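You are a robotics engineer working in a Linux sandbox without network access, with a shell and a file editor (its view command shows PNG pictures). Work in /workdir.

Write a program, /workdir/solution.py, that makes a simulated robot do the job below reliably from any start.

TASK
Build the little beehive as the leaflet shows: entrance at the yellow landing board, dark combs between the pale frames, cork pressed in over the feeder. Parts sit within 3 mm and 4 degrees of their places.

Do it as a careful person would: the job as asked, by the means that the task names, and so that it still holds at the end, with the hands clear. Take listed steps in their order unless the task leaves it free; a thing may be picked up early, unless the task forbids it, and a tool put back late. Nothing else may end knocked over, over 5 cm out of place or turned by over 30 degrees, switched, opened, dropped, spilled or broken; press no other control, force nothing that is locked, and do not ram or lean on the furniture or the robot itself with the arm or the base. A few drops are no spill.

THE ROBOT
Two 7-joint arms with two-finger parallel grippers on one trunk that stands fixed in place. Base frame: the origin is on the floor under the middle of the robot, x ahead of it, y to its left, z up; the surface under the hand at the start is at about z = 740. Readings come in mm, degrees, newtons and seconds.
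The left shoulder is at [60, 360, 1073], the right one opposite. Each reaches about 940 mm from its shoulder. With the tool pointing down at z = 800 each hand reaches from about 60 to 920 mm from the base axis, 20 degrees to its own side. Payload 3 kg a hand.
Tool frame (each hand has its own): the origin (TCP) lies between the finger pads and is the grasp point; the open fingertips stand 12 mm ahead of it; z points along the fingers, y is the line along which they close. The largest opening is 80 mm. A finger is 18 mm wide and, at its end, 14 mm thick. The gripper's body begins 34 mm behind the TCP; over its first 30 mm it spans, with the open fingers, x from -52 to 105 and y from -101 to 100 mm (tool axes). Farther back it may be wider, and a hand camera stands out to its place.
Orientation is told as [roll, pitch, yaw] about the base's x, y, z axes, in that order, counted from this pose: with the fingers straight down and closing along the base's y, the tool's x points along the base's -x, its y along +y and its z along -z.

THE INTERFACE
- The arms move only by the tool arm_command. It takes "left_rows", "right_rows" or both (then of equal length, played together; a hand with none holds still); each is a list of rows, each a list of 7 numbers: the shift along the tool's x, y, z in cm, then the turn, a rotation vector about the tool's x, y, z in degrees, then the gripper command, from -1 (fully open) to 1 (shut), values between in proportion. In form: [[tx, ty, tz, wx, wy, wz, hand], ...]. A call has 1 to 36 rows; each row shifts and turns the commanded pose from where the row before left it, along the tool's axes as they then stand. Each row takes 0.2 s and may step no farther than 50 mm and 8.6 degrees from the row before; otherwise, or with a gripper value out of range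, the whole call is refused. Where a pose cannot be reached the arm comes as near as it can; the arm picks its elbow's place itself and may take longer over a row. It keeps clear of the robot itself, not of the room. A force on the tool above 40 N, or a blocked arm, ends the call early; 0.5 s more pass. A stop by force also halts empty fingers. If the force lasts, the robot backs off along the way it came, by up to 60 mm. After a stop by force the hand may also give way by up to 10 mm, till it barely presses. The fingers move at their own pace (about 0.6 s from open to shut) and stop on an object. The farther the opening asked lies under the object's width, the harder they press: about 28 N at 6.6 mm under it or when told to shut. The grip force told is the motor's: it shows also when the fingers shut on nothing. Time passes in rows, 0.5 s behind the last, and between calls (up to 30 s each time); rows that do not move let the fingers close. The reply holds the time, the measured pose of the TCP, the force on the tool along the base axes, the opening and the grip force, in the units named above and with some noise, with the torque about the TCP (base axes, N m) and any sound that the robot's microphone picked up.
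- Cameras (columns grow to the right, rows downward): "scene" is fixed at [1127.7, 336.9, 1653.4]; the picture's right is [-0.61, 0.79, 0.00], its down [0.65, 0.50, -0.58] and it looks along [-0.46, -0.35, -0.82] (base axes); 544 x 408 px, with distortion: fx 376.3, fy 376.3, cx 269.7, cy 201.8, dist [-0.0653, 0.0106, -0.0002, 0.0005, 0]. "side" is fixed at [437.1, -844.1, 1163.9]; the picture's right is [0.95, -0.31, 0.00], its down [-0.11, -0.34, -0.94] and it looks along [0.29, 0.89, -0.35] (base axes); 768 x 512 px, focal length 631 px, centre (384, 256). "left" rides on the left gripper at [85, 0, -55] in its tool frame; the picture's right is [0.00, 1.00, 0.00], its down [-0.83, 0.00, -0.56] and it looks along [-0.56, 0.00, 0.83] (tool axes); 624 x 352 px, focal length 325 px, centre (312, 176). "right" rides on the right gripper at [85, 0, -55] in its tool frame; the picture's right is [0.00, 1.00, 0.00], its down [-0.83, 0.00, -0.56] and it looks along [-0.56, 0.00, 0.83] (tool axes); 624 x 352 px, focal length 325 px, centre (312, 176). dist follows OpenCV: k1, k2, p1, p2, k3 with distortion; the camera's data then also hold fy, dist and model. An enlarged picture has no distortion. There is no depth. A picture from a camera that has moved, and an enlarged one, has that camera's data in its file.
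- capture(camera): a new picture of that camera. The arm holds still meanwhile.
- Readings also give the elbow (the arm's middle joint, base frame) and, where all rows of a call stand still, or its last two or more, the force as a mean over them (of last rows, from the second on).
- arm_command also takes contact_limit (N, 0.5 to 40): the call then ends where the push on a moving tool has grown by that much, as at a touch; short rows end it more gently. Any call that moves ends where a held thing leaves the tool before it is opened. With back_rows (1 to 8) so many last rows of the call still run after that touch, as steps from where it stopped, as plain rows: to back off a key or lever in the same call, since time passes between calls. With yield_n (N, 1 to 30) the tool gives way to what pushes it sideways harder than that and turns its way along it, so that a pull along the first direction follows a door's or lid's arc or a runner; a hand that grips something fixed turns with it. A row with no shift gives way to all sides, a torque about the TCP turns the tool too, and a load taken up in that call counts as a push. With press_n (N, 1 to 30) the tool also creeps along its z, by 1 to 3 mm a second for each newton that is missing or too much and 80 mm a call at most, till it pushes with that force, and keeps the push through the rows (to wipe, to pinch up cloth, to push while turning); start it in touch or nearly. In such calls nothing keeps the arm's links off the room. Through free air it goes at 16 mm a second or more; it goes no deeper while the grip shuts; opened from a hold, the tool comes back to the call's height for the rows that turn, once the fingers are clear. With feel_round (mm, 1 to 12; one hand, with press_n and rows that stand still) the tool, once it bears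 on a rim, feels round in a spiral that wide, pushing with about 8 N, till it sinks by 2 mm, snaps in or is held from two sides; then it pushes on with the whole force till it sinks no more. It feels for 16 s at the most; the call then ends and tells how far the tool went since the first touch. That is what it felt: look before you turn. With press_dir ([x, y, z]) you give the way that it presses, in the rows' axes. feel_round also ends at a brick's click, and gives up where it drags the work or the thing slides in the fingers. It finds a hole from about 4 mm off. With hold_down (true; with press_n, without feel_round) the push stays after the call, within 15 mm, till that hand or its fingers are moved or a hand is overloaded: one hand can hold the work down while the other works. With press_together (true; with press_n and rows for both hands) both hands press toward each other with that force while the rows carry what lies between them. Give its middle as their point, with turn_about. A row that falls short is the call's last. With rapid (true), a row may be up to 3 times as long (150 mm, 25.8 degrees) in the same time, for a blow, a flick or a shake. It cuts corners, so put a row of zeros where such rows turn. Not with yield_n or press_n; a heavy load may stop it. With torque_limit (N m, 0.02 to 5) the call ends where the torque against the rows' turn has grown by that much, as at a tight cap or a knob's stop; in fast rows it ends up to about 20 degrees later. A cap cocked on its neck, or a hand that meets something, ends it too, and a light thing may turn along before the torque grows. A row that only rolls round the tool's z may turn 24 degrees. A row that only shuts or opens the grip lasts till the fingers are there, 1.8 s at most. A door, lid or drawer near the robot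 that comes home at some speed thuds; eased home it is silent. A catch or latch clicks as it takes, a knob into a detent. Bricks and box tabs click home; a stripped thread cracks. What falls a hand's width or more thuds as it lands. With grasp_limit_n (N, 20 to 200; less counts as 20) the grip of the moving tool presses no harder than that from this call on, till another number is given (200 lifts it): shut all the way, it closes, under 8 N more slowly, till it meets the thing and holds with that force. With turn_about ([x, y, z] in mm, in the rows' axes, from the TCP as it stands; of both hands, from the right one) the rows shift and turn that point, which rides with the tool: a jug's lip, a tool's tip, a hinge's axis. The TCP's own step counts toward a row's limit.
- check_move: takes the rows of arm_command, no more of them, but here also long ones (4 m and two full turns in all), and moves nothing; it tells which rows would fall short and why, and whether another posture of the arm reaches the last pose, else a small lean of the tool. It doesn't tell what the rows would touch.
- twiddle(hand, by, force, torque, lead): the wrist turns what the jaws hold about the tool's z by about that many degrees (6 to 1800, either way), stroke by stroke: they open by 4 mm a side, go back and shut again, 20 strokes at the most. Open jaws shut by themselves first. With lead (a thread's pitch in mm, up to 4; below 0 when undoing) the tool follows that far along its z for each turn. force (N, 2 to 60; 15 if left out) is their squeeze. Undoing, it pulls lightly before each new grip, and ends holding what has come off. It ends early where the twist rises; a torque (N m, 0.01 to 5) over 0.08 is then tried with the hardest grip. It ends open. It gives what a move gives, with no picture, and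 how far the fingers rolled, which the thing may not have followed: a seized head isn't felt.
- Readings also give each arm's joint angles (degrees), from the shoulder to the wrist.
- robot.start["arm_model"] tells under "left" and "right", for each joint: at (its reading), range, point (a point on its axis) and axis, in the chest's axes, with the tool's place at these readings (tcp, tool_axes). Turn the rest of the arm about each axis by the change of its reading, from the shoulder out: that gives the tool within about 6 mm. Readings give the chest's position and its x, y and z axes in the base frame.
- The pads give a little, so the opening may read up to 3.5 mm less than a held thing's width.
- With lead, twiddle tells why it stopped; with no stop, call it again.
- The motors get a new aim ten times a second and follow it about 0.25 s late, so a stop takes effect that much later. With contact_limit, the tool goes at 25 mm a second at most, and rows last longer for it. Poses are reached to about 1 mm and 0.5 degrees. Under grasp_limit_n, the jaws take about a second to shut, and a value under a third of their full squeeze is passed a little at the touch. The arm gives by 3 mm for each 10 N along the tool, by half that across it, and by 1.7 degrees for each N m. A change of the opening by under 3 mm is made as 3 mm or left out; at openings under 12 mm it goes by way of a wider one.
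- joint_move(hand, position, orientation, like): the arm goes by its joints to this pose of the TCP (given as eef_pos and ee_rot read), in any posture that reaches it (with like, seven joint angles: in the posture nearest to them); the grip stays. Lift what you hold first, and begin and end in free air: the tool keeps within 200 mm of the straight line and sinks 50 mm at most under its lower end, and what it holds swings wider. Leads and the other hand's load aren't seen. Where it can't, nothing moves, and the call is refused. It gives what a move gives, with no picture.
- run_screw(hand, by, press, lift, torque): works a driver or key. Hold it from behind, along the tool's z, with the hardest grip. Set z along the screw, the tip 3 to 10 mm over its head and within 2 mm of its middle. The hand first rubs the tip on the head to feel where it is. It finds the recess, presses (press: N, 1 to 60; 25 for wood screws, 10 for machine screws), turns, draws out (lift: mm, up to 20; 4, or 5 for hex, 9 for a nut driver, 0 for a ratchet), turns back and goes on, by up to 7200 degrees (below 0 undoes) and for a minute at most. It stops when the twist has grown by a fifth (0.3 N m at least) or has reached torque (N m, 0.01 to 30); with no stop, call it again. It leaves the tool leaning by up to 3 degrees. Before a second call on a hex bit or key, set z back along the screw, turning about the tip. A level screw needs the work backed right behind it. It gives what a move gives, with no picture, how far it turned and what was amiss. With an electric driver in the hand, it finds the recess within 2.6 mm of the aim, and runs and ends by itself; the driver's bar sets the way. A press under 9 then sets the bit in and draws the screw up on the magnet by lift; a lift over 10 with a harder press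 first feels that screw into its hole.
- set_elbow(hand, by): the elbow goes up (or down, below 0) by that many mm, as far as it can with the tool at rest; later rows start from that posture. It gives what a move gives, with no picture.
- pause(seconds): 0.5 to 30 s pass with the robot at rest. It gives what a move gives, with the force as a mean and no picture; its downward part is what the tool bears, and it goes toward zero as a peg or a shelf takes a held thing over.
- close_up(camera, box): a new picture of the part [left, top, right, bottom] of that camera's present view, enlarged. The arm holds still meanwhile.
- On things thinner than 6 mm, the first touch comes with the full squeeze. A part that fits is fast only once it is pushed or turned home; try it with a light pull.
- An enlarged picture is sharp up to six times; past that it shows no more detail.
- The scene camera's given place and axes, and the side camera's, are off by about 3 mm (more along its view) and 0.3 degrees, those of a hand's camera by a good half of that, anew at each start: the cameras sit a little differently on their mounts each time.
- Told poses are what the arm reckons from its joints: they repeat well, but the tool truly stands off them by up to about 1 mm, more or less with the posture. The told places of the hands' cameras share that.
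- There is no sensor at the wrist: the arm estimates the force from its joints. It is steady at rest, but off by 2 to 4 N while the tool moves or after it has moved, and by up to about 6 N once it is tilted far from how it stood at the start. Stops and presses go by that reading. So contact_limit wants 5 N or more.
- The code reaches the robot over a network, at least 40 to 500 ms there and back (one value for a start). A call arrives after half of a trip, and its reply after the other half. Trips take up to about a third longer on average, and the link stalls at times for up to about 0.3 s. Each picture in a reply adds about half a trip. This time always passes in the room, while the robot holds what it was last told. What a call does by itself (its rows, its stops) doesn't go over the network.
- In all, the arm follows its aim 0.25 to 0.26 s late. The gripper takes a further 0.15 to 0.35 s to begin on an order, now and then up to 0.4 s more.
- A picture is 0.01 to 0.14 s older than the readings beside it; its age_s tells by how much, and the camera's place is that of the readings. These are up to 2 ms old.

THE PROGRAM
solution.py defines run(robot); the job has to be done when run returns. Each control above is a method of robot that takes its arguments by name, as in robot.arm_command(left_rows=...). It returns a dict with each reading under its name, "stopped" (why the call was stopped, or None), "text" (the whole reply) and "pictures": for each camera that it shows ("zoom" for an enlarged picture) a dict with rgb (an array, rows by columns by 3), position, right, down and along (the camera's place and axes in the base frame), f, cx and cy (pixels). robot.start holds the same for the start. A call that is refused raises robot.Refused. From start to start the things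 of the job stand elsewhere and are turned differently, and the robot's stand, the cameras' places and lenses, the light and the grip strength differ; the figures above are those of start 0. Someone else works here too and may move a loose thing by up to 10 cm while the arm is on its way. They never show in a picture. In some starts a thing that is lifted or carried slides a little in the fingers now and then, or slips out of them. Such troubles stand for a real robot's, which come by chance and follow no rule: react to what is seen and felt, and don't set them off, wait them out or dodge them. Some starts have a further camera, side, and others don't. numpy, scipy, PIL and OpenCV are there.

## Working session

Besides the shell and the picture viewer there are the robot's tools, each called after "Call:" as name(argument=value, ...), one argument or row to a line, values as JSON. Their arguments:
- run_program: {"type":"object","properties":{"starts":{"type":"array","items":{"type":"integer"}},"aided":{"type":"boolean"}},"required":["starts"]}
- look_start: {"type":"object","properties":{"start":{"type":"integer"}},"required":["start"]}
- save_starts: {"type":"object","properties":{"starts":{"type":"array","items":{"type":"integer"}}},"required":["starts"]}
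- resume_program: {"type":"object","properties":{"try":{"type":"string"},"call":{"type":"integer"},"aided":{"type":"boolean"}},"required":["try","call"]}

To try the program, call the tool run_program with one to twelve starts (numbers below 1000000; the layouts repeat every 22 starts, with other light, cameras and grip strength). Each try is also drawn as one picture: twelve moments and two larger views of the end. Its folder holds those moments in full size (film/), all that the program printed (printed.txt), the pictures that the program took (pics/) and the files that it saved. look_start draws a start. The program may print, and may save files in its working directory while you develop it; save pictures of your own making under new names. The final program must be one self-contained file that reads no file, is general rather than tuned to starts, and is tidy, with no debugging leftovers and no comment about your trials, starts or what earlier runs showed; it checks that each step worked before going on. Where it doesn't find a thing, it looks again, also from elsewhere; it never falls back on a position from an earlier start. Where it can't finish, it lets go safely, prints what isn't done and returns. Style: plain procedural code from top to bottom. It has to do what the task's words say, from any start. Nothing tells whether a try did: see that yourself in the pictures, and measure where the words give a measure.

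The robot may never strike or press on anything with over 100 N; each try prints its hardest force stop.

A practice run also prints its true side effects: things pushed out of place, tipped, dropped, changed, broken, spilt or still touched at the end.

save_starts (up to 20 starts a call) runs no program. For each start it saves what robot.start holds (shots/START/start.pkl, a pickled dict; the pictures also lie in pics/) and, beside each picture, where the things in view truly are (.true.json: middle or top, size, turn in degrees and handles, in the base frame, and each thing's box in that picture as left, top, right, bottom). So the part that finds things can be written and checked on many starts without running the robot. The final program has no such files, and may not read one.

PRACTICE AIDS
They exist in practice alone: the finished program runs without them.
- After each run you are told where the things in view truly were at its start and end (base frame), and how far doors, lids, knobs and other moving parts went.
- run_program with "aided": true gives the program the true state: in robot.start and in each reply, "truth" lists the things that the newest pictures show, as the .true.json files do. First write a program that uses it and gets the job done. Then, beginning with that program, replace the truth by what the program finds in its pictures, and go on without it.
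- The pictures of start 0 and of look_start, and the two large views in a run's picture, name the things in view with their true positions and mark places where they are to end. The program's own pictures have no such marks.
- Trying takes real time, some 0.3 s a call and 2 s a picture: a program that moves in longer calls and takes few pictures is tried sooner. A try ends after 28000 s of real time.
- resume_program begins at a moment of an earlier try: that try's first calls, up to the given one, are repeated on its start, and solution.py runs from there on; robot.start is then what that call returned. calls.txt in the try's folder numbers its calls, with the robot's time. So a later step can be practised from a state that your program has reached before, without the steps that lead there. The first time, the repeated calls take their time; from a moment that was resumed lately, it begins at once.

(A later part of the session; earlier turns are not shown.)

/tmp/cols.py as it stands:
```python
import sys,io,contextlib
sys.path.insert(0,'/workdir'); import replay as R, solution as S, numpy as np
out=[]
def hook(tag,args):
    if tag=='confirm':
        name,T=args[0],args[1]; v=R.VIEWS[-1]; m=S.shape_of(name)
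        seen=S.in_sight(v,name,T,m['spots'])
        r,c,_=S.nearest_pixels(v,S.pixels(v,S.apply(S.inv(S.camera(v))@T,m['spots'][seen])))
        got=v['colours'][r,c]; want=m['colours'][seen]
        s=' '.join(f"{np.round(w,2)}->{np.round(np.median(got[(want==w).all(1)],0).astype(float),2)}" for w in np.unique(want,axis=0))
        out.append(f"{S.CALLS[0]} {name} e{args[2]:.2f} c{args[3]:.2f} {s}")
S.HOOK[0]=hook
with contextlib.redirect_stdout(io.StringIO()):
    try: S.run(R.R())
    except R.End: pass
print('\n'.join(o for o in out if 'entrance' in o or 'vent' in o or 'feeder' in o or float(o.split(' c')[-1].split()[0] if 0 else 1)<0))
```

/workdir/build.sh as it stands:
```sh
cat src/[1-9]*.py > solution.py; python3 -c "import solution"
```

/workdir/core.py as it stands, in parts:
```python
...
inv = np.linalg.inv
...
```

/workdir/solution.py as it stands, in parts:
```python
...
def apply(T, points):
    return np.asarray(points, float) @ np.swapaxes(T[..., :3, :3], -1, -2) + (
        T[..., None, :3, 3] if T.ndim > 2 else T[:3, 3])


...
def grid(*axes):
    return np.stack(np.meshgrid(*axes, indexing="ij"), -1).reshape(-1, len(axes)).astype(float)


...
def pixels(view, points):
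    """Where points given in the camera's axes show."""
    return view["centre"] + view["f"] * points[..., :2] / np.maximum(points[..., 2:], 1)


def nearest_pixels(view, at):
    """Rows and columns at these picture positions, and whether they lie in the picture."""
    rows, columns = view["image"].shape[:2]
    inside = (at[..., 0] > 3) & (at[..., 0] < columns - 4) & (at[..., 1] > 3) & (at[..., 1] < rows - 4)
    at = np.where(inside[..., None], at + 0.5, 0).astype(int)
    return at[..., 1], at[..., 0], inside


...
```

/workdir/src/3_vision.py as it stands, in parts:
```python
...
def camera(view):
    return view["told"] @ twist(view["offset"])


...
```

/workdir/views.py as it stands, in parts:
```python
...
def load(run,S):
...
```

```bash
cd /workdir && ls runs/025_start1000; cat runs/025_start1000/printed.txt | cut -c1-220 | tail -50; cat views.py ov.py tl.py replay.py tile.py
```

```text
calls.txt
film
film.png
pics
printed.txt
replies.pkl
snaps.pkl
solution.py
#3 find roof [ 838.2 -327.4  740.     0.    -0.    84.7] 0.75
#3 find feeder [ 625.  -307.8  839.    -0.1    0.     2.7] 0.71
#3 find comb 1 [ 622.7 -258.6  839.     0.3    0.  -177.4] 0.80
#3 find comb 2 [ 619.7 -208.5  839.     0.2    0.     3. ] 0.77
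#3 find pale frame 1 [ 627.6 -357.2  839.    -0.    -0.  -177.2] 0.75
#3 find pale frame 2 [ 630.1 -406.8  839.    -0.1    0.     2.9] 0.84
  #4 t14.8 r n16 [ 470.  -520.4 1129.8    0.     0.1   -0.1] err [ 0.  -0.4  0.2 -0.   0.1  0.1] F [ 0.5  1.2 -1. ] w 80.1 
  #5 t18.9 l n16 [ 613.6  170.4 1190.2    0.2    3.8    0.2] err [ 0.3  0.4 -0.5 -0.2 -0.2 -0.2] F [-1.1  0.6 -1.4] w 80.1 
#6 find cover [ 865.3 -190.3  740.    -0.    -0.   175.9] 0.19
#6 find floor [844.2   0.3 739.9   0.    0.  -98.6] 0.41
#6 find long wall 1 [856.5 278.7 855.   -0.   -0.   92.4] 0.45
#6 find long wall 2 [856.5 278.7 855.   -0.   -0.   92.4] 0.45
#6 find entrance wall [1003.7  573.4  855.     0.     0.    -1.2] 0.21
#6 find vent wall [848.1 248.5 855.    0.1  -0.   92.4] 0.48
#6 find cork [ 994.2 -177.6  740.    -0.     0.   167.3] 0.42
  #7 t26.3 l n10 [ 613.3  330.7 1189.8    0.1    3.9    0.1] err [ 0.6  0.7 -0.1 -0.1 -0.1 -0.1] F [ 0.6 -0.4 -1.1] w 80.1 
#8 find cover [797.1 123.2 740.   -0.    0.  -75.9] 0.20
#8 find floor [844.5   1.3 739.9  -0.    0.  -98.7] 0.50
#8 find long wall 1 [805.5 276.7 855.   -0.2   0.   92.5] 0.53
#8 find long wall 2 [856.9 278.9 855.   -0.   -0.   92.6] 0.57
#8 find entrance wall [671.7 268.4 855.   -0.1  -0.  -88. ] 0.30
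#8 find vent wall [754.1 274.8 855.    0.1  -0.  -87.2] 0.59
#8 find cork [609.5 165.4 740.    0.   -0.   72.2] 0.50
  #9 t35.2 l n14 [ 658.6   30.  1189.5   -0.2    3.8  -20.1] err [ 0.6  0.4  0.2  0.2 -0.2  0.1] F [-1.4  1.8 -1.9] w 80.1 
#10 find cover [ 642.3 -242.5  740.    -0.     0.    90. ] 0.31
#10 find floor [844.4  -1.  739.9  -0.   -0.  -98.7] 0.34
#10 find entrance wall [ 627.2 -350.3  855.    -0.     0.     3.2] 0.41
#10 find cork [738.9 227.5 740.    0.   -0.    0.8] 0.49
  #11 t42.3 l n17 [ 684.6  484.8 1190.3   -0.1    3.9  -79.9] err [ 0.1 -0.4 -0.7  0.1 -0.1 -0.1] F [ 0.6  0.2 -1.8] w 80.1 
#12 find cover [806.1 138.2 740.    0.   -0.    7.4] 0.29
#12 find floor [845.2   1.5 740.   -0.    0.  -98.7] 0.40
#12 find entrance wall [701.3 311.6 855.    0.1   0.  -89.6] 0.23
#12 find cork [ 599.1 -158.6  740.     0.    -0.    95.8] 0.50
  #13 t48.5 l n14 [ 714.2  184.6 1189.6    0.     3.9 -100.2] err [-0.3 -0.7  0.  -0.  -0.1  0.2] F [-0.4  0.7 -0.7] w 80.1 
#14 find cover [ 793.5 -176.5  740.    -0.     0.   -89. ] 0.21
#14 find floor [845.3  -0.8 739.9  -0.   -0.  -98.8] 0.58
#14 find entrance wall [ 649.6 -341.   855.     0.     0.     3.2] 0.38
  #15 t55.9 l n19 [ 614.   550.3 1190.    -0.1    3.8   -0.2] err [-0.1  0.3 -0.4  0.1 -0.2  0.2] F [-0.4  1.7 -1.1] w 80.1 
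#16 find cover [610.  197.3 740.   -0.    0.  -84.4] 0.21
#16 find entrance wall [671.2 336.2 855.   -0.    0.   92.4] 0.21
  #17 t60.7 l n13 [ 751.6  306.  1189.2    0.     4.3  -40. ] err [0.6 0.1 0.5 0.  0.3 0. ] F [-0.3  1.4 -1.4] w 80.1 
#18 find cover [801.7 132.4 740.    0.   -0.   15.2] 0.22
#18 find entrance wall [ 839.7  185.9  855.    -0.    -0.  -179.8] 0.10
  #19 t66.8 l n19 [ 597.2  126.  1190.1    0.     3.8   60. ] err [-0.6  0.1 -0.5 -0.  -0.2  0. ] F [-0.5  1.2 -1.1] w 80.1 
#20 find cover [805.3 129.1 740.    0.    0.   -0.6] 0.23
#20 find entrance wall [937.9 528.6 855.   -0.    0.  179.9] 0.21
Stopped: not found: cover, entrance wall
  #21 t72.1 l n16 [ 469.3  519.9 1130.1    0.1    0.     0.1] err [ 0.7 -0.1 -0.1 -0.1  0.  -0.1] F [ 0.8  1.8 -0.8] w 80.1 
Not fitted: long wall 1, long wall 2, entrance wall, vent wall, feeder, comb 1, comb 2, pale frame 1, pale frame 2, cover, cork, roof
                                                                                                                                                                                                                            
"""views_of(run): all hand views of a run with the final calibrations (by replay of solution_main)."""
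import sys,pickle,glob,cv2,numpy as np,re
def load(run,S):
    start,log=pickle.load(open(f'runs/{run}/replies.pkl','rb'))
    pics=[f for f in sorted(glob.glob(f'runs/{run}/pics/*.png'),key=lambda f:int(f.split('/')[-1].split('_')[0])) if not f.split('/')[-1].startswith('000')]
    mounts={}
    for l in open(f'runs/{run}/printed.txt'):
        m=re.match(r'#\d+ calibrate (\w+) \w+ \[[^]]*\] \[([^]]*)\]',l)
        if m: mounts[m[1]]=np.array(m[2].split(),float)
    out={};p=0; S.hands.clear()
    for s in('left','right'): S.hands[s]={'mount':mounts.get(s,np.zeros(6)),'holds':None}
    state=dict(start)
    for k,(n,r) in enumerate(log):
        state={**state,**r}
        for cam,pic in r['pictures'].items():
            f=pics[p];p+=1
            def make(r=state,pic=pic,f=f,cam=cam):
                S.note(r); pic['rgb']=cv2.imread(f)[...,::-1]
                side=cam if cam!='zoom' else min(S.hands,key=lambda s:np.linalg.norm(S.hands[s]['tool'][:3,3]-pic['position']))
                v=S.view_of(pic,side); v['rgb']=pic['rgb']; return v
            out[k+1]=make
    return out
import cv2,numpy as np
def overlay(S,v,parts,k=2):
    im=cv2.resize(np.ascontiguousarray(v['rgb'][...,::-1]),None,fx=k,fy=k,interpolation=cv2.INTER_CUBIC)
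    for name,T in parts:
        e=S.find_edges(v,name,T,2); miss,scale,_,_=S.edge_misses(v,T,e)
        at=S.pixels(v,S.apply(S.inv(S.camera(v))@T,e[0]))
        ok=(e[3]>.1)&(abs(miss)<np.hypot(.85,.45*scale))
        for p,o in zip(at,ok): cv2.circle(im,tuple(int(x) for x in np.round(((p+.5)*k-.5)*16)),14,(0,255,0) if o else (0,0,255),-1,cv2.LINE_AA,4)
    return im
import pickle,time,sys,cv2,numpy as np
import solution as S
from ov import overlay
ims=[]
for run,name,n in (('019_start60','pale frame 2',2),('019_start53','long wall 2',2),('019_start55','comb 2',3)):
    P,H,B,V=pickle.load(open(f'v/{run}.pkl','rb'))
    S.places.clear(); S.places.update(P); S.hands.clear(); S.hands.update(H); S.built.clear(); S.built.update(B)
    for h in S.hands.values(): h['failed']=[]; h['calibrated']=True
    V=V[-n:]
    t=time.time(); T,m=S.search_loose(name,V,[P[name]]); print(run,m,time.time()-t)
    ims.append(np.hstack([overlay(S,v,[(name,T)],1) for v in V[-2:]]))
    S.places[name]=T; S.flatten(name); S.trace('T',S.places[name])
    side='left' if S.middle(name)[1]>-60 else 'right'
    seats=[s for _,_,nm,s in S.steps() if nm==name][0]
    t=time.time(); print(S.proper_grasp(side,name,seats) is not None,time.time()-t)
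    t=time.time(); print(S.makeshift(side,name) is not None,time.time()-t)
cv2.imwrite('v/out.png',np.vstack(ims))
"""replay.py RUN [until] [show=call,call..]: replays solution.py on the recorded replies; overlays at measure/confirm."""
import sys,pickle,glob,cv2,numpy as np
import solution as S
run=sys.argv[1]; until=int(sys.argv[2]) if len(sys.argv)>2 else 10**6
show=set(map(int,sys.argv[3].split(','))) if len(sys.argv)>3 else set()
start,log=pickle.load(open(f'runs/{run}/replies.pkl','rb'))
pics=[f for f in sorted(glob.glob(f'runs/{run}/pics/*.png'),key=lambda f:int(f.split('/')[-1].split('_')[0])) if not f.split('/')[-1].startswith('000')]
class End(BaseException): pass
class R:
    class Refused(Exception): pass
    def __init__(s): s.start=start; s.k=0; s.p=0; s.replay=True
    def __getattr__(s,name):
        def call(**kw):
            if s.k>=min(len(log),until): raise End()
            n,r=log[s.k]; s.k+=1
            if n!=name: print('DIVERGED',s.k,n,name); raise End()
            for p in r['pictures'].values(): p['rgb']=cv2.imread(pics[s.p])[...,::-1]; s.p+=1
            return r
        return call
VIEWS=[]
vo=S.view_of
def view_of(p,side):
    v=vo(p,side); v['rgb']=p['rgb']; VIEWS.append(v); del VIEWS[:-6]; return v
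S.view_of=view_of
def overlay(v,parts,k=2):
    im=cv2.resize(np.ascontiguousarray(v['rgb'][...,::-1]),None,fx=k,fy=k,interpolation=cv2.INTER_CUBIC)
    for name,T in parts:
        e=S.find_edges(v,name,T,2); miss,scale,_,_=S.edge_misses(v,T,e)
        at=S.pixels(v,S.apply(S.inv(S.camera(v))@T,e[0]))
        ok=(e[3]>.1)&(abs(miss)<np.hypot(.85,.45*scale))
        for p,o in zip(at,ok): cv2.circle(im,tuple(int(x) for x in np.round(((p+.5)*k-.5)*16)),20,(0,255,0) if o else (0,0,255),-1,cv2.LINE_AA,4)
    return im
def hook(tag,args):
    c=S.CALLS[0]
    if c in show and tag in('measure','confirm','locate'):
        name=args[0]
        if tag=='measure': ims=[overlay(v,[(name,S.places[name]),('floor',S.places['floor'])]) for v in VIEWS[-2:]]
        else: ims=[overlay(VIEWS[-1],[(name,args[1])])]
        cv2.imwrite(f'v/r{c}.png',np.vstack(ims))
S.HOOK[0]=hook
if __name__=='__main__':
    try: S.run(R())
    except End: pass
import sys,cv2,numpy as np,glob
# tile.py RUN out cols scale id...
run,out,cols,scale=sys.argv[1],sys.argv[2],int(sys.argv[3]),float(sys.argv[4])
ims=[]
for i in sys.argv[5:]:
    f=sorted(glob.glob(f'runs/{run}/pics/{int(i):03d}_*.png'))[0]
    im=cv2.imread(f); im=cv2.resize(im,(int(624*scale),int(352*scale)),interpolation=cv2.INTER_CUBIC)
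    cv2.putText(im,f.split('/')[-1][:-4],(5,16),0,0.5,(0,0,255),1); ims.append(im)
while len(ims)%cols: ims.append(np.zeros_like(ims[0]))
cv2.imwrite(f'v/{out}.png',np.vstack([np.hstack(ims[k:k+cols]) for k in range(0,len(ims),cols)]))
```

```bash
cd /workdir && for s in 1001 1002 1003 1004 1005 1006 1007; do echo == $s; grep -E "PLAN|STEP|INJECT|DROP|Setback|Stopped|Traceback|Error|Not fitted|force|blocked" runs/025_start$s/printed.txt | cut -c1-260; done
```

```text
== 1001
#17 STEP cover
#29 STEP floor
PLAN {'entrance wall': 21, 'pale frame 2': 20, 'cork': 20, 'roof': 10}
#59 STEP long wall 2
#85 STEP long wall 1
  #107 t242.1 l n20 [732.7  -0.4 937.9   0.4   0.2 -99.5] err [ -0.3   0.7 -66.8  -0.4   0.   -0.1] F [ 0.8 -0.1  2.8] w 8.5 stopped in row 8 (left hand): the force on the tool changed by as much as was as
Setback: the long wall 1 jammed in its grooves
#125 STEP entrance wall
#136 INJECT entrance wall
Setback: the entrance wall slipped out of the fingers
#153 DROP entrance wall
#154 STEP vent wall
#182 STEP feeder
#214 STEP comb 1
#241 STEP comb 2
#270 STEP pale frame 1
  #291 t559.8 r n23 [675.2 -15.5 876.3   0.    0.   -4.3] err [ 0.3  0.7 -8.6  0.  -0.3  0.2] F [ 0.1 -0.9  1.4] w 15.0 stopped in row 18 (right hand): the force on the tool changed by as much as was 
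Setback: the pale frame 1 did not go between the walls
#313 STEP pale frame 2
#321 INJECT pale frame 2
Setback: the pale frame 2 slipped out of the fingers
#336 DROP pale frame 2
#339 STEP cover
#364 STEP cork
  #369 t693.5 l n9 [629.6 254.4 869.7  -0.2  -0.2 -48.6] err [ -0.4   0.  -53.7   0.2  -0.2   0.2] F [-3.1 -0.1  1.8] w 46.0 stopped in row 7 (left hand): the force on the tool passed its limit at 40 N (th
  #372 t697.8 l n9 [629.7 255.4 869.7   0.1   0.1 -48.5] err [  0.4   0.8 -53.7  -0.1   0.1   0.1] F [ 0.2 -0.1  3.5] w 46.0 stopped in row 7 (left hand): the force on the tool passed its limit at 40 N (th
  #375 t702.1 l n9 [630.6 254.3 869.7   0.1   0.1 -48.6] err [ -1.    1.1 -53.7  -0.1   0.1  -0.3] F [-0.3  0.2  4.9] w 46.1 stopped in row 7 (left hand): the force on the tool passed its limit at 40 N (th
  #378 t706.4 l n9 [629.5 254.3 869.7   0.1   0.2 -49.1] err [  0.1   0.2 -53.7  -0.1   0.2  -0.2] F [-0.5  0.1  4.1] w 46.0 stopped in row 7 (left hand): the force on the tool passed its limit at 40 N (th
Setback: there is no way to the cork
#389 DROP cork
#390 STEP roof
Setback: there is no way to the roof
#422 DROP roof
Not fitted: entrance wall, pale frame 2, cork, roof
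== 1002
#15 STEP cover
#27 STEP floor
PLAN {'long wall 1': 10, 'comb 2': 16, 'cover': 18, 'roof': 14}
#53 STEP long wall 1
#61 INJECT long wall 1
Setback: the long wall 1 slipped out of the fingers
#74 DROP long wall 1
#77 STEP comb 2
#88 INJECT comb 2
Setback: the comb 2 slipped out of the fingers
#101 DROP comb 2
#102 STEP roof
#111 INJECT roof
Setback: the roof slipped out of the fingers
#124 DROP roof
Not fitted: long wall 1, long wall 2, entrance wall, vent wall, feeder, comb 1, comb 2, pale frame 1, pale frame 2, cover, cork, roof
== 1003
#15 STEP cover
#27 STEP floor
Setback: the floor is not where it was
Setback: the floor is not where it was
PLAN {'long wall 2': 23, 'comb 1': 11, 'cork': 9, 'roof': 19}
#61 STEP long wall 1
#88 STEP long wall 2
#96 INJECT long wall 2
Setback: the long wall 2 slipped out of the fingers
#109 DROP long wall 2
#110 STEP comb 1
#123 INJECT comb 1
Setback: the comb 1 slipped out of the fingers
#138 DROP comb 1
#139 STEP roof
#148 INJECT roof
Setback: the roof slipped out of the fingers
#161 DROP roof
Not fitted: long wall 2, entrance wall, vent wall, feeder, comb 1, comb 2, pale frame 1, pale frame 2, cover, cork, roof
== 1004
#15 STEP cover
#27 STEP floor
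PLAN {'entrance wall': 22, 'comb 2': 15, 'cork': 15, 'roof': 14}
#53 STEP long wall 1
Setback: no clear view of the long wall 1 in the hand
Setback: no clear view of the long wall 1 in the hand
Setback: no clear view of the long wall 1 in the hand
Setback: no clear view of the long wall 1 in the hand
  #90 t203.7 l n36 [ 567.    31.6  944.    13.9    1.3 -100.6] err [ -2.4 -17.5 -14.  -13.9   0.8   0.5] F [ 0.6  0.7 -0.8] w 16.0 stopped in row 26 (left hand): the force on the tool changed by as much as was a
Setback: the long wall 1 met a post
Setback: no clear view of the long wall 1 in the hand
Setback: no clear view of the long wall 1 in the hand
  #107 t229.3 l n36 [ 575.8   26.8  943.9    6.9    0.  -100. ] err [ -3.2  -8.  -13.6  -6.9   0.7   0.4] F [0.5 0.5 0.2] w 16.0 stopped in row 29 (left hand): the force on the tool changed by as much as was a
Setback: the long wall 1 met a post
Stopped: the long wall 1 gave too many setbacks
  #111 t241.8 l n12 [582.5 489.3 801.8  45.1  -0.5 -90.9] err [-0.1  6.3 -6.4 -0.1 -0.3 -0.4] F [-0.6 -1.   0.6] w 16.0 stopped in row 9 (left hand): the force on the tool changed by as much as was as
Not fitted: long wall 1, long wall 2, entrance wall, vent wall, feeder, comb 1, comb 2, pale frame 1, pale frame 2, cover, cork, roof
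== 1005
#15 STEP cover
#27 STEP floor
PLAN {'entrance wall': 18, 'feeder': 13, 'cork': 23, 'roof': 22}
#53 STEP long wall 2
#80 STEP long wall 1
#105 STEP entrance wall
#114 INJECT entrance wall
Setback: the entrance wall slipped out of the fingers
#129 DROP entrance wall
#130 STEP vent wall
#158 STEP feeder
#169 INJECT feeder
Setback: the feeder slipped out of the fingers
#184 DROP feeder
#185 STEP cover
#207 STEP cork
#215 INJECT cork
Setback: the cork slipped out of the fingers
#230 DROP cork
#233 STEP roof
#242 INJECT roof
Setback: the roof slipped out of the fingers
#257 DROP roof
Not fitted: entrance wall, feeder, comb 1, comb 2, pale frame 1, pale frame 2, cork, roof
== 1006
#15 STEP cover
#27 STEP floor
PLAN {'long wall 2': 17, 'pale frame 1': 11, 'cork': 10, 'roof': 17}
#53 STEP long wall 2
#62 INJECT long wall 2
Setback: the long wall 2 slipped out of the fingers
#75 DROP long wall 2
#78 STEP pale frame 1
#89 INJECT pale frame 1
Setback: the pale frame 1 slipped out of the fingers
#102 DROP pale frame 1
#103 STEP roof
#112 INJECT roof
Setback: the roof slipped out of the fingers
#125 DROP roof
Not fitted: long wall 1, long wall 2, entrance wall, vent wall, feeder, comb 1, comb 2, pale frame 1, pale frame 2, cover, cork, roof
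== 1007
#15 STEP cover
#27 STEP floor
PLAN {'entrance wall': 18, 'pale frame 1': 18, 'cork': 14, 'roof': 18}
#53 STEP long wall 1
#80 STEP long wall 2
#105 STEP entrance wall
#114 INJECT entrance wall
Setback: the entrance wall slipped out of the fingers
#129 DROP entrance wall
#130 STEP vent wall
#158 STEP feeder
#188 STEP comb 1
#217 STEP comb 2
#244 STEP pale frame 1
#252 INJECT pale frame 1
Setback: the pale frame 1 slipped out of the fingers
#267 DROP pale frame 1
#268 STEP cover
#292 STEP cork
#302 INJECT cork
Setback: the cork slipped out of the fingers
#317 DROP cork
#320 STEP roof
#329 INJECT roof
Setback: the roof slipped out of the fingers
#342 DROP roof
Not fitted: entrance wall, pale frame 1, pale frame 2, cork, roof
```

```bash
cd /workdir && ls runs/025_start1000/pics | head -20; python3 tile.py 025_start1000 a 2 1.3 1 2 3 4
```

```text
000_left.json
000_left.png
000_right.json
000_right.png
000_scene.json
000_scene.png
000_side.json
000_side.png
004_right.json
004_right.png
008_left.json
008_left.png
011_left.json
011_left.png
014_left.json
014_left.png
017_left.json
017_left.png
020_left.json
020_left.pngTraceback (most recent call last):
  File "/workdir/tile.py", line 6, in <module>
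    f=sorted(glob.glob(f'runs/{run}/pics/{int(i):03d}_*.png'))[0]
      ~~~~~~~~~~~~~~~~~~~~~~~~~~~~~~~~~~~~~~~~~~~~~~~~~~~~~~~~^^^
IndexError: list index out of range
```

View /workdir/v/a.png

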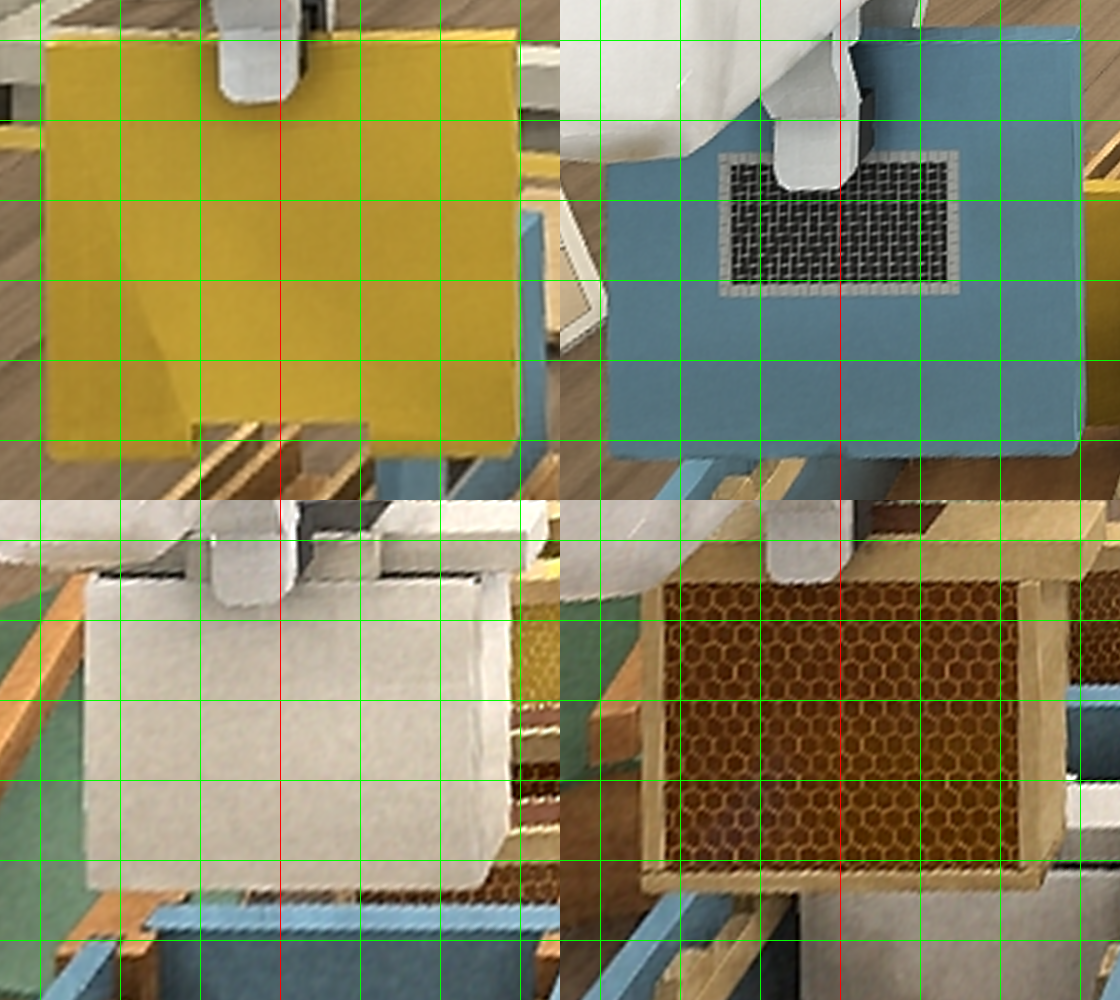

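```bash
cd /workdir && python3 tile.py 025_start1000 a 2 1.3 4 8 11 14
```

```text
(no output)
```

View /workdir/v/a.png

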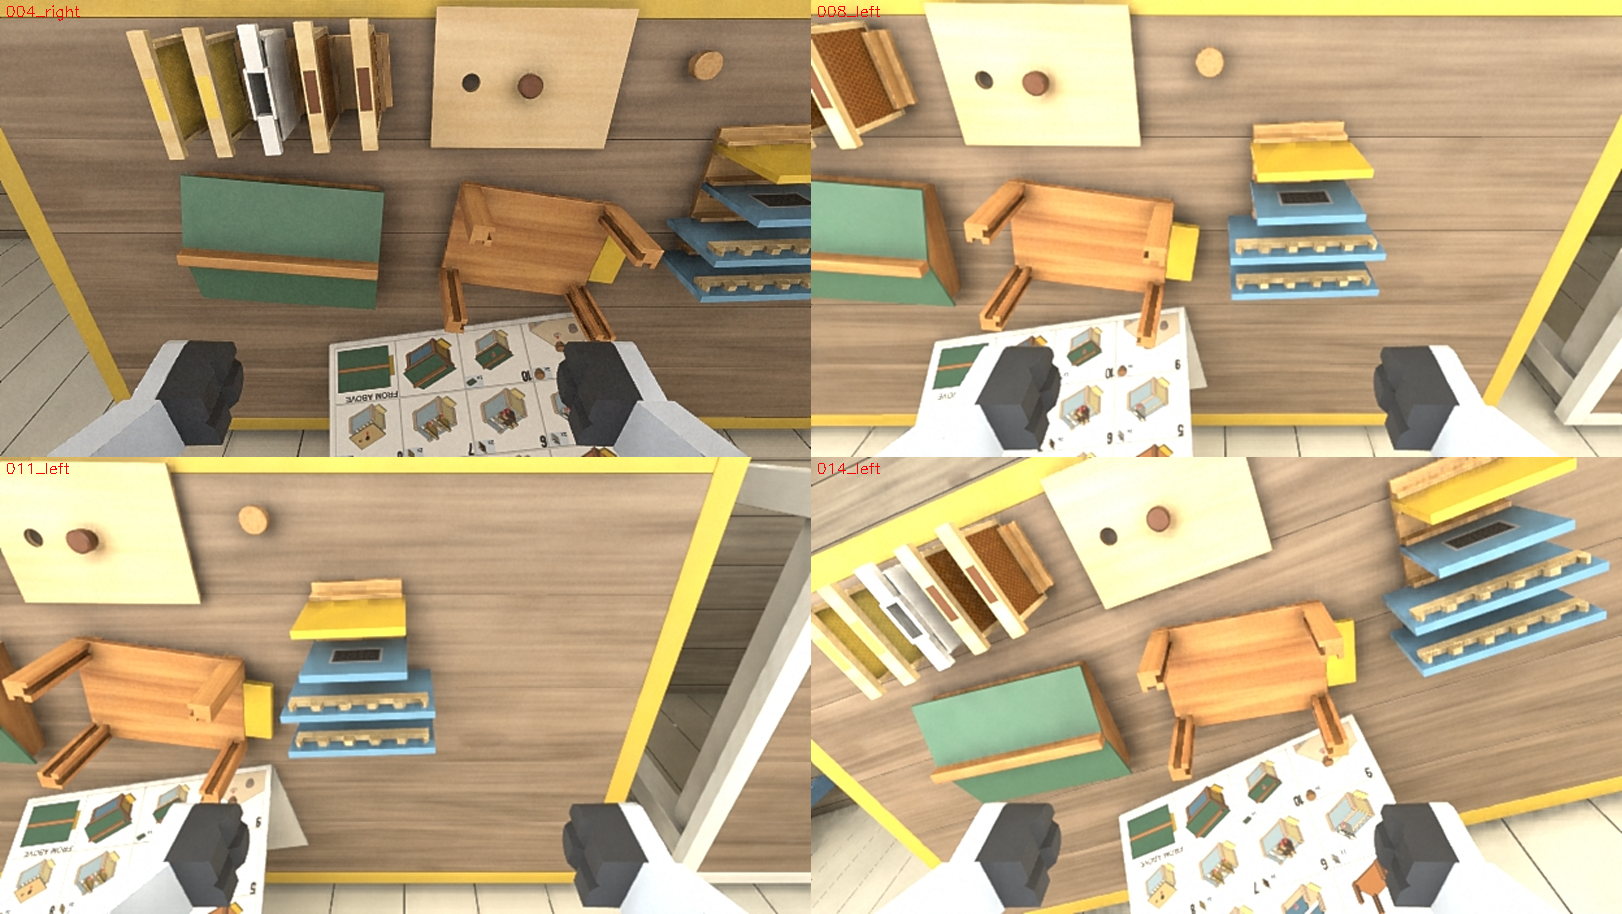

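```bash
cd /workdir
ls shots | tr '\n' ' '; python3 - <<'E'
import glob,cv2,numpy as np
fs=sorted(glob.glob('runs/0[12][0-9]_start*/pics/000_left.png'))
seen={}
for f in fs:
    s=f.split('/')[1].split('start')[1]
    seen[s]=f
for s in sorted(glob.glob('shots/*')): seen.setdefault(s.split('/')[1], (glob.glob(s+'/pics/*left.png') or [None])[0])
print(len(seen))
ims=[]
for s,f in list(seen.items()):
    for g in (f,f.replace('left','right')):
        im=cv2.resize(cv2.imread(g),(156,88),interpolation=cv2.INTER_AREA); cv2.putText(im,s,(2,12),0,0.4,(0,0,255),1); ims.append(im)
while len(ims)%10: ims.append(np.zeros_like(ims[0]))
cv2.imwrite('v/a.png',np.vstack([np.hstack(ims[k:k+10]) for k in range(0,len(ims),10)]))
E
```

```text
0 1 10 11 12 13 14 15 16 17 18 19 2 20 21 22 23 24 25 26 27 28 29 3 30 31 32 33 34 35 36 37 38 39 4 5 6 7 8 9 62
```

View /workdir/v/a.png

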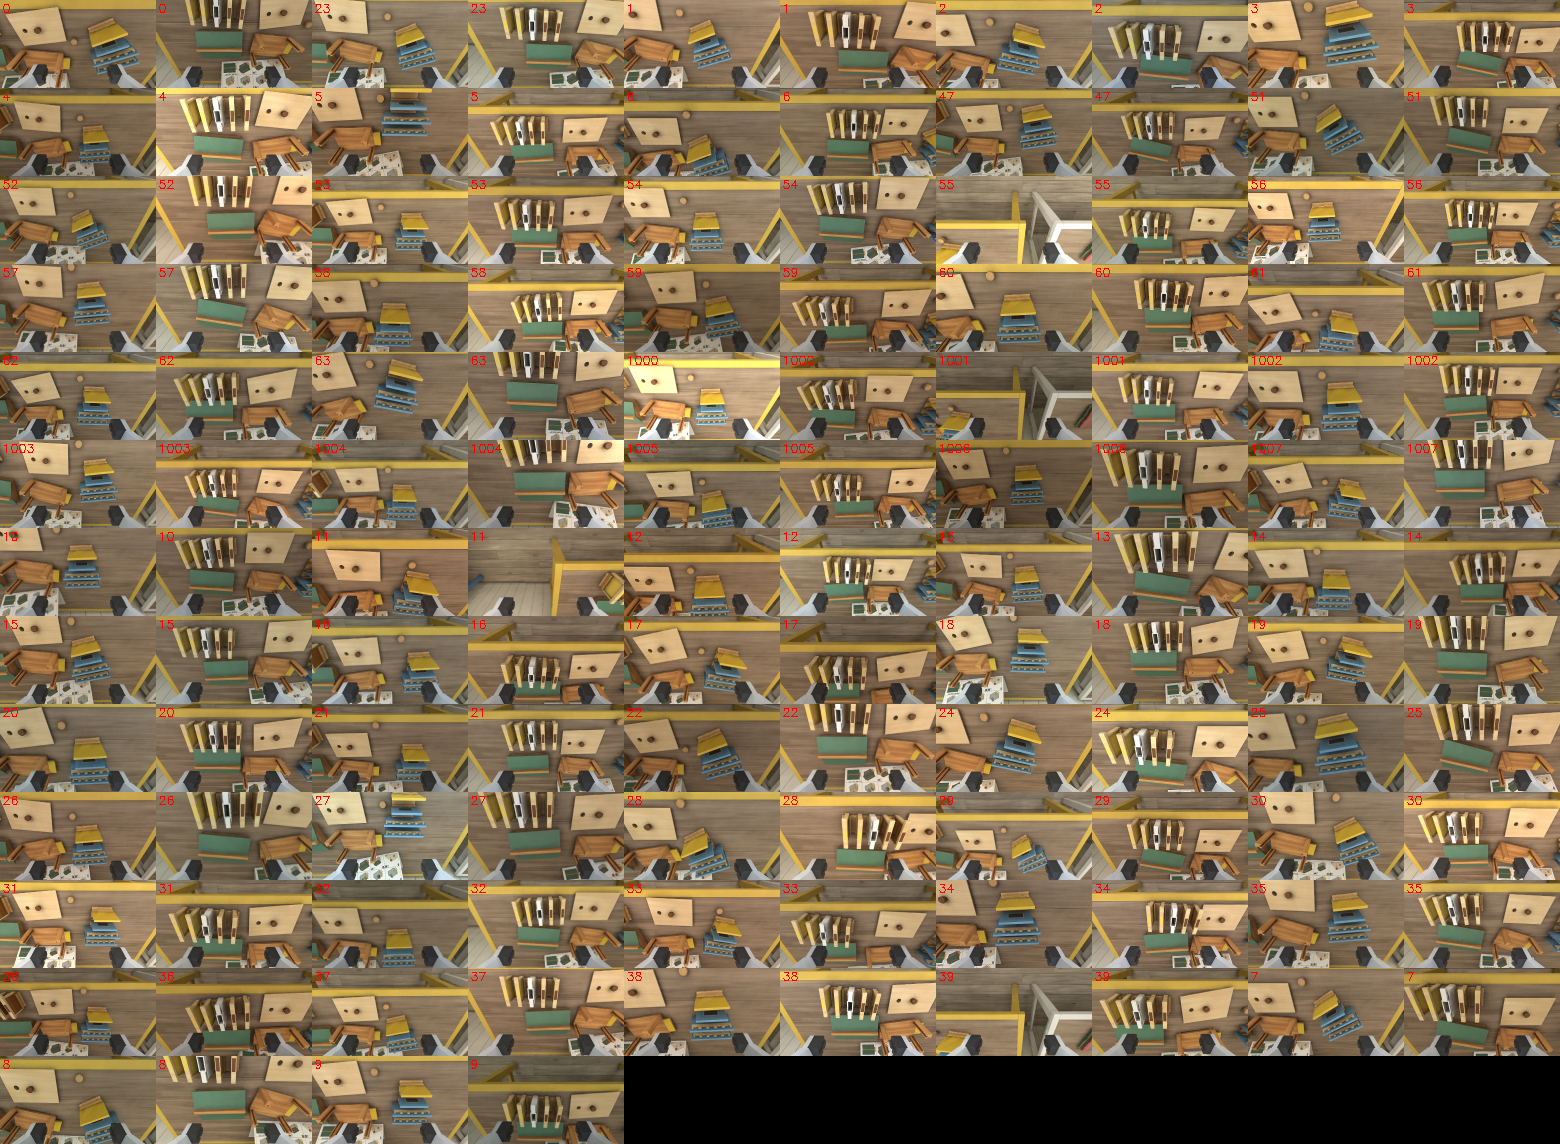

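```bash
cd /workdir && cat cols.py tsearch.py | head -80; ls shots/7 shots/7/pics; python3 -c "
import json;d=json.load(open('shots/7/pics/'+__import__('os').listdir('shots/7/pics')[0].split('_')[0]+'_left.true.json'));print(json.dumps(d)[:2500])"
```

```text
from dev import *
import json,collections
np.set_printoptions(suppress=True,precision=2,linewidth=150)
pts={'long wall':[('blue',(30,-3.5,52.5))],'vent wall':[('blue',(0,0,52.5))],'entrance wall':[('yellow',(0,0,52.5))],
'hive floor':[('post',(-79,-68,62.5)),('post',(117,-68,62.5)),('plate',(19,0,-43)),('landing',(-110,0,-43))],'inner cover':[('cover',(-50,30,-5)),('knob',(0,0,17))],'cork':[('cork',(0,0,12.5))],
'hive roof':[('green',(0,50,10)),('green',(0,-50,10)),('ridge',(0,0,40.5))],'comb frame':[('dark',(0,0,44.5)),('bar',(40,0,44.5))],'foundation frame':[('label',(0,0,44.5)),('bar',(40,0,44.5))],'frame feeder':[('white',(40,0,44.5))]}
D=collections.defaultdict(list)
for i in range(40):
    s=pickle.load(open(f'shots/{i}/start.pkl','rb'))
    for h in('left','right'):
        v=view_of(s['pictures'][h])
        L=[('table',np.array([590,y,740.])) for y in (480,)]+[('table',np.array([930,y,740.])) for y in(-480,480)]
        for t in json.load(open(f'shots/{i}/pics/000_{h}.true.json'))['things']:
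            for n,p in pts.get(t['name'],[]): L.append((n,apply(pose(t['centre'],yaw=t['yaw']),p)))
        for n,P in L:
            u=pix(v,apply(inv(v['told']),P))
            if 10<u[0]<614 and 10<u[1]<245:
                c=v['img'][int(u[1]+.5),int(u[0]+.5)]; D[n].append([c[0]-c[1],c[2]-c[1],c[1]])
for n,a in D.items():
    a=np.array(a); print(f'{n:8}',len(a),*[np.percentile(a[:,k],[3,15,50,85,97]) for k in range(3)])
import sys,pickle,json,time
exec(''.join(open(f'src/{n}.py').read() for n in('1_head','2_shapes','3_vision')))
np.set_printoptions(suppress=True,precision=1,linewidth=150)
TN={'floor':'hive floor','cover':'inner cover','roof':'hive roof','comb':'comb frame','pale frame':'foundation frame','feeder':'frame feeder'}
for i in map(int,sys.argv[1:]):
    s=pickle.load(open(f'shots/{i}/start.pkl','rb')); places.clear()
    for h,names in(('left',['cover','floor','long wall 1','long wall 2','entrance wall','vent wall','cork']),('right',['roof','feeder','comb 1','comb 2','pale frame 1','pale frame 2'])):
        hands[h]=dict(mount=np.zeros(6),tool=pose(s[h+'_eef_pos'])@np.diag([-1,1,-1,1.]),opening=80)
        v=view_of(s['pictures'][h],h); tr=json.load(open(f'shots/{i}/pics/000_{h}.true.json'))['things']
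        out=[]
        for n in names:
            t0=time.time()
            T,q=search(n,v,shift(z=TABLE+WAITING[kind(n)]),ON_TABLE if WAITING[kind(n)]==0 else IN_STAND)
            if T is None: out.append(f'{n}:none'); continue
            if q>.45: places[n]=T
            c=apply(T,shape_of(n)['bounds'].mean(0))
            e=[(norm(c[:2]-t['centre'][:2]),wrap(heading(T)-t['yaw'])) for t in tr if t['name']==TN.get(kind(n),kind(n))]
            e=min(e) if e else (-1,0)
            out.append(f'{n[:6]} q{q:.2f} e{e[0]:.0f},{e[1]:.0f} {time.time()-t0:.1f}s')
        print(i,' | '.join(out))
shots/7:
pics
start.pkl

shots/7/pics:
000_left.json
000_left.png
000_left.true.json
000_right.json
000_right.png
000_right.true.json
000_scene.json
000_scene.png
000_scene.true.json
000_side.json
000_side.png
000_side.true.json
{"time_s": 0.0, "things": [{"name": "hive floor", "centre": [878.0, 16.0, 802.0], "size": [252.0, 154.0, 125.0], "yaw": -96.0, "tilt": 0, "foot_top_z": [740.0, 865.0], "box": [0, 185, 226, 337]}, {"name": "long wall", "centre": [781.0, 331.0, 802.0], "size": [177.0, 16.0, 105.0], "yaw": 126.0, "tilt": 0, "foot_top_z": [750.0, 855.0], "box": [297, 150, 440, 273]}, {"name": "long wall", "centre": [823.0, 362.0, 802.0], "size": [177.0, 16.0, 105.0], "yaw": 126.0, "tilt": 0, "foot_top_z": [750.0, 855.0], "box": [322, 177, 459, 295]}, {"name": "entrance wall", "centre": [700.0, 272.0, 802.0], "size": [117.0, 9.0, 105.0], "yaw": -54.0, "tilt": 0, "foot_top_z": [750.0, 855.0], "box": [258, 100, 361, 208]}, {"name": "vent wall", "centre": [742.0, 303.0, 802.0], "size": [117.0, 9.0, 105.0], "yaw": -54.0, "tilt": 0, "foot_top_z": [750.0, 855.0], "box": [290, 133, 389, 237]}, {"name": "foundation frame", "centre": [608.0, -413.0, 794.0], "size": [121.0, 16.0, 89.0], "yaw":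 -3.0, "tilt": 0, "foot_top_z": [750.0, 839.0]}, {"name": "comb frame", "centre": [615.0, -263.0, 794.0], "size": [121.0, 16.0, 89.0], "yaw": -3.0, "tilt": 0, "foot_top_z": [750.0, 839.0]}, {"name": "comb frame", "centre": [618.0, -213.0, 794.0], "size": [121.0, 16.0, 89.0], "yaw": -3.0, "tilt": 0, "foot_top_z": [750.0, 839.0]}, {"name": "foundation frame", "centre": [610.0, -363.0, 794.0], "size": [121.0, 16.0, 89.0], "yaw": -3.0, "tilt": 0, "foot_top_z": [750.0, 839.0]}, {"name": "frame feeder", "centre": [613.0, -313.0, 794.0], "size": [121.0, 24.0, 89.0], "yaw": -3.0, "tilt": 0, "foot_top_z": [750.0, 839.0]}, {"name": "inner cover", "centre": [696.0, 5.0, 757.0], "size": [214.0, 154.0, 34.0], "yaw": -90.0, "tilt": 0, "foot_top_z": [740.0, 774.0], "box": [0, 60, 190, 178]}, {"name": "hive roof", "centre": [841.0, -308.0, 780.0], "size": [248.0, 190.0, 81.0], "yaw": -106.0, "tilt": 0, "foot_top_z": [740.0, 821.0], "box": [0, 208, 19, 285]}, {"name": "cork", "centre": [612.0, 175.0, 752.0], "size": [30.0, 30.0, 25.0], "yaw": -101.0, "tilt": 0, "foot_top_z": [740.0, 765.0], "box": [199, 40, 231, 72]}, {"name": "slotted stand", "centre": [613.0, -313.0, 754.0], "size": [80.0, 244.0, 28.0], "yaw": -3.0, "tilt": 0, "foot_top_z": [740.0, 768.0]}, {"name": "slotted stand", "centre": [763.0, 318.0, 754.0], "size": [110.0, 200.0, 28.0], "yaw": -54.0, "tilt": 0, "foot_top_z": [740.0, 768.0], "box": [263, 87, 389, 171]}]}
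```

```bash
cd /workdir && sh build.sh && cat > cols2.py <<'E'
import sys,pickle,glob,re,collections,numpy as np,cv2,json
import solution as S, views
np.set_printoptions(suppress=True,precision=2,linewidth=170)
TN={'hive floor':'floor','inner cover':'cover','hive roof':'roof','comb frame':'comb','foundation frame':'pale frame','frame feeder':'feeder'}
def table_colour(v):
    pts=S.grid(np.arange(570,1000,10),np.arange(-650,651,10),[S.TABLE])
    r,c,ins=S.nearest_pixels(v,S.pixels(v,S.apply(S.inv(S.camera(v)),pts)))
    px=v['rgb'][r[ins],c[ins]].astype(float)
    return np.median(px,0),px
rows=[]
for run in sorted(glob.glob('runs/01[89]_*')+glob.glob('runs/025_*')):
    run=run.split('/')[1]
    V=views.load(run,S); ks=sorted(V)
    out=collections.defaultdict(list)
    for k in ks[:14]:
        v=V[k]()
        if v['f']>330: continue
        m,px=table_colour(v)
        L=np.log(px+1); med=np.median(L,0)
        for _ in range(3):
            d=L-med; ok=(abs(d[:,0]-d[:,1])<.08)&(abs(d[:,2]-d[:,1])<.08)&(abs(d[:,1])<.3); med=np.median(L[ok],0)
        out[v['side']].append(np.r_[np.exp(med)-1,ok.mean()])
    for s,a in out.items(): print(run,s,np.array(a)[:4].round(1).tolist())
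E
python3 cols2.py
```

```text
018_start47 right [[119.0, 99.0, 77.0, 0.5], [115.0, 96.0, 76.0, 0.4]]
018_start47 left [[111.0, 92.0, 71.0, 0.5], [119.0, 101.0, 81.0, 0.3], [127.0, 107.0, 82.0, 0.3], [105.0, 88.0, 67.0, 0.3]]
018_start51 right [[117.0, 98.0, 76.0, 0.5], [113.0, 95.0, 75.0, 0.3]]
018_start51 left [[112.0, 98.0, 77.0, 0.5], [112.0, 100.0, 81.0, 0.3], [104.0, 91.0, 71.0, 0.3], [105.0, 91.0, 71.0, 0.3]]
019_start52 right [[132.0, 103.0, 77.0, 0.5], [132.0, 104.0, 78.0, 0.5]]
019_start52 left [[130.0, 111.0, 87.0, 0.5], [112.0, 96.0, 77.0, 0.3], [114.0, 96.0, 73.0, 0.2], [118.0, 100.0, 79.0, 0.4]]
019_start53 right [[136.0, 111.0, 88.0, 0.4], [129.0, 106.0, 83.0, 0.4]]
019_start53 left [[143.0, 120.0, 92.0, 0.5], [130.0, 110.0, 87.0, 0.2], [130.0, 109.0, 84.0, 0.2], [180.5, 140.0, 86.0, 0.0]]
019_start54 right [[119.0, 100.0, 81.0, 0.4], [120.0, 101.0, 82.0, 0.4]]
019_start54 left [[152.0, 130.0, 104.0, 0.5], [133.0, 112.0, 91.0, 0.3], [164.0, 139.0, 95.0, 0.1], [145.0, 123.0, 98.0, 0.4]]
019_start55 right [[115.0, 97.0, 75.0, 0.4]]
019_start55 left [[166.0, 141.0, 111.0, 0.5], [151.0, 128.0, 100.0, 0.6], [161.0, 138.0, 111.0, 0.3], [157.0, 132.0, 103.0, 0.3]]
019_start56 right [[121.0, 101.0, 77.0, 0.4], [110.0, 92.5, 72.0, 0.3]]
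019_start56 left [[133.0, 109.0, 85.0, 0.5], [137.0, 114.0, 92.0, 0.3], [137.0, 111.0, 87.0, 0.2], [118.0, 96.0, 74.0, 0.3]]
019_start57 right [[146.0, 126.0, 101.0, 0.5], [148.0, 127.0, 103.0, 0.5]]
019_start57 left [[128.0, 105.0, 82.0, 0.5], [135.0, 112.0, 88.0, 0.6], [141.0, 118.0, 95.0, 0.3], [125.0, 103.0, 80.0, 0.3]]
019_start58 right [[131.0, 108.0, 83.0, 0.4]]
019_start58 left [[129.0, 108.0, 85.0, 0.5], [136.0, 114.0, 90.0, 0.5], [120.0, 100.0, 79.0, 0.4], [123.0, 104.0, 85.0, 0.3]]
019_start59 right [[123.0, 98.0, 75.0, 0.4], [120.0, 97.0, 76.0, 0.3]]
019_start59 left [[110.0, 89.0, 67.0, 0.5], [154.0, 127.0, 89.0, 0.1], [100.0, 80.0, 53.0, 0.1], [104.0, 84.0, 64.0, 0.4]]
019_start60 right [[125.0, 102.0, 78.0, 0.5]]
019_start60 left [[132.0, 110.0, 85.0, 0.5], [135.0, 113.0, 88.0, 0.6], [140.0, 120.0, 97.0, 0.2], [121.0, 102.0, 79.0, 0.3]]
019_start61 right [[125.0, 104.0, 80.0, 0.5], [126.5, 106.0, 84.0, 0.3]]
019_start61 left [[127.0, 105.0, 85.0, 0.5], [128.0, 107.0, 89.0, 0.3], [120.0, 100.0, 80.0, 0.2], [122.0, 101.0, 81.0, 0.4]]
019_start62 right [[123.0, 105.0, 83.0, 0.5]]
019_start62 left [[133.0, 115.0, 93.0, 0.5], [133.0, 115.0, 93.0, 0.5], [122.0, 107.0, 89.0, 0.2], [126.5, 109.0, 87.0, 0.3]]
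019_start63 right [[113.0, 94.0, 75.0, 0.5], [105.0, 88.0, 72.0, 0.3]]
019_start63 left [[131.0, 110.0, 87.0, 0.5], [131.0, 111.0, 90.0, 0.3], [129.0, 108.0, 85.0, 0.3], [116.0, 97.0, 76.0, 0.4]]
025_start1000 right [[125.0, 102.0, 80.0, 0.4]]
025_start1000 left [[199.0, 168.0, 134.0, 0.5], [191.0, 161.0, 128.0, 0.6], [196.0, 165.0, 131.0, 0.4], [196.5, 167.0, 134.0, 0.6]]
025_start1001 right [[131.0, 110.0, 90.0, 0.5]]
025_start1001 left [[115.0, 97.0, 76.0, 0.5], [111.0, 94.0, 75.0, 0.4], [112.0, 94.0, 73.0, 0.3], [111.0, 93.0, 73.0, 0.4]]
025_start1002 right [[121.0, 100.0, 78.0, 0.4]]
025_start1002 left [[132.0, 113.0, 92.0, 0.5], [136.0, 118.0, 99.0, 0.3], [126.0, 108.0, 87.0, 0.2], [118.0, 100.0, 80.0, 0.3]]
025_start1003 right [[118.0, 95.0, 74.0, 0.5]]
025_start1003 left [[131.0, 111.0, 88.0, 0.5], [134.5, 116.0, 94.0, 0.3], [121.0, 103.0, 80.0, 0.3], [115.0, 98.0, 77.0, 0.4]]
025_start1004 right [[109.0, 90.0, 72.0, 0.4]]
025_start1004 left [[118.0, 101.0, 82.5, 0.5], [103.0, 89.0, 75.0, 0.3], [123.0, 106.0, 85.5, 0.2], [121.0, 104.0, 85.0, 0.3]]
025_start1005 right [[111.0, 90.0, 69.0, 0.4]]
025_start1005 left [[120.0, 103.0, 84.0, 0.5], [113.0, 98.0, 81.0, 0.3], [107.0, 91.0, 69.0, 0.1], [112.0, 97.0, 78.0, 0.4]]
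025_start1006 right [[115.0, 96.0, 75.0, 0.5]]
025_start1006 left [[104.0, 84.0, 63.0, 0.5], [99.0, 82.0, 63.0, 0.2], [96.0, 78.0, 58.0, 0.3], [123.0, 92.0, 56.0, 0.0]]
025_start1007 right [[123.0, 104.0, 85.0, 0.5]]
025_start1007 left [[130.0, 110.0, 87.0, 0.5], [126.0, 107.0, 87.0, 0.3], [115.0, 96.0, 76.0, 0.2], [115.0, 97.0, 76.0, 0.4]]
numpy/_core/fromnumeric.py:3860: RuntimeWarning: Mean of empty slice.
  return _methods._mean(a, axis=axis, dtype=dtype,
numpy/_core/_methods.py:136: RuntimeWarning: invalid value encountered in divide
  ret = um.true_divide(
```

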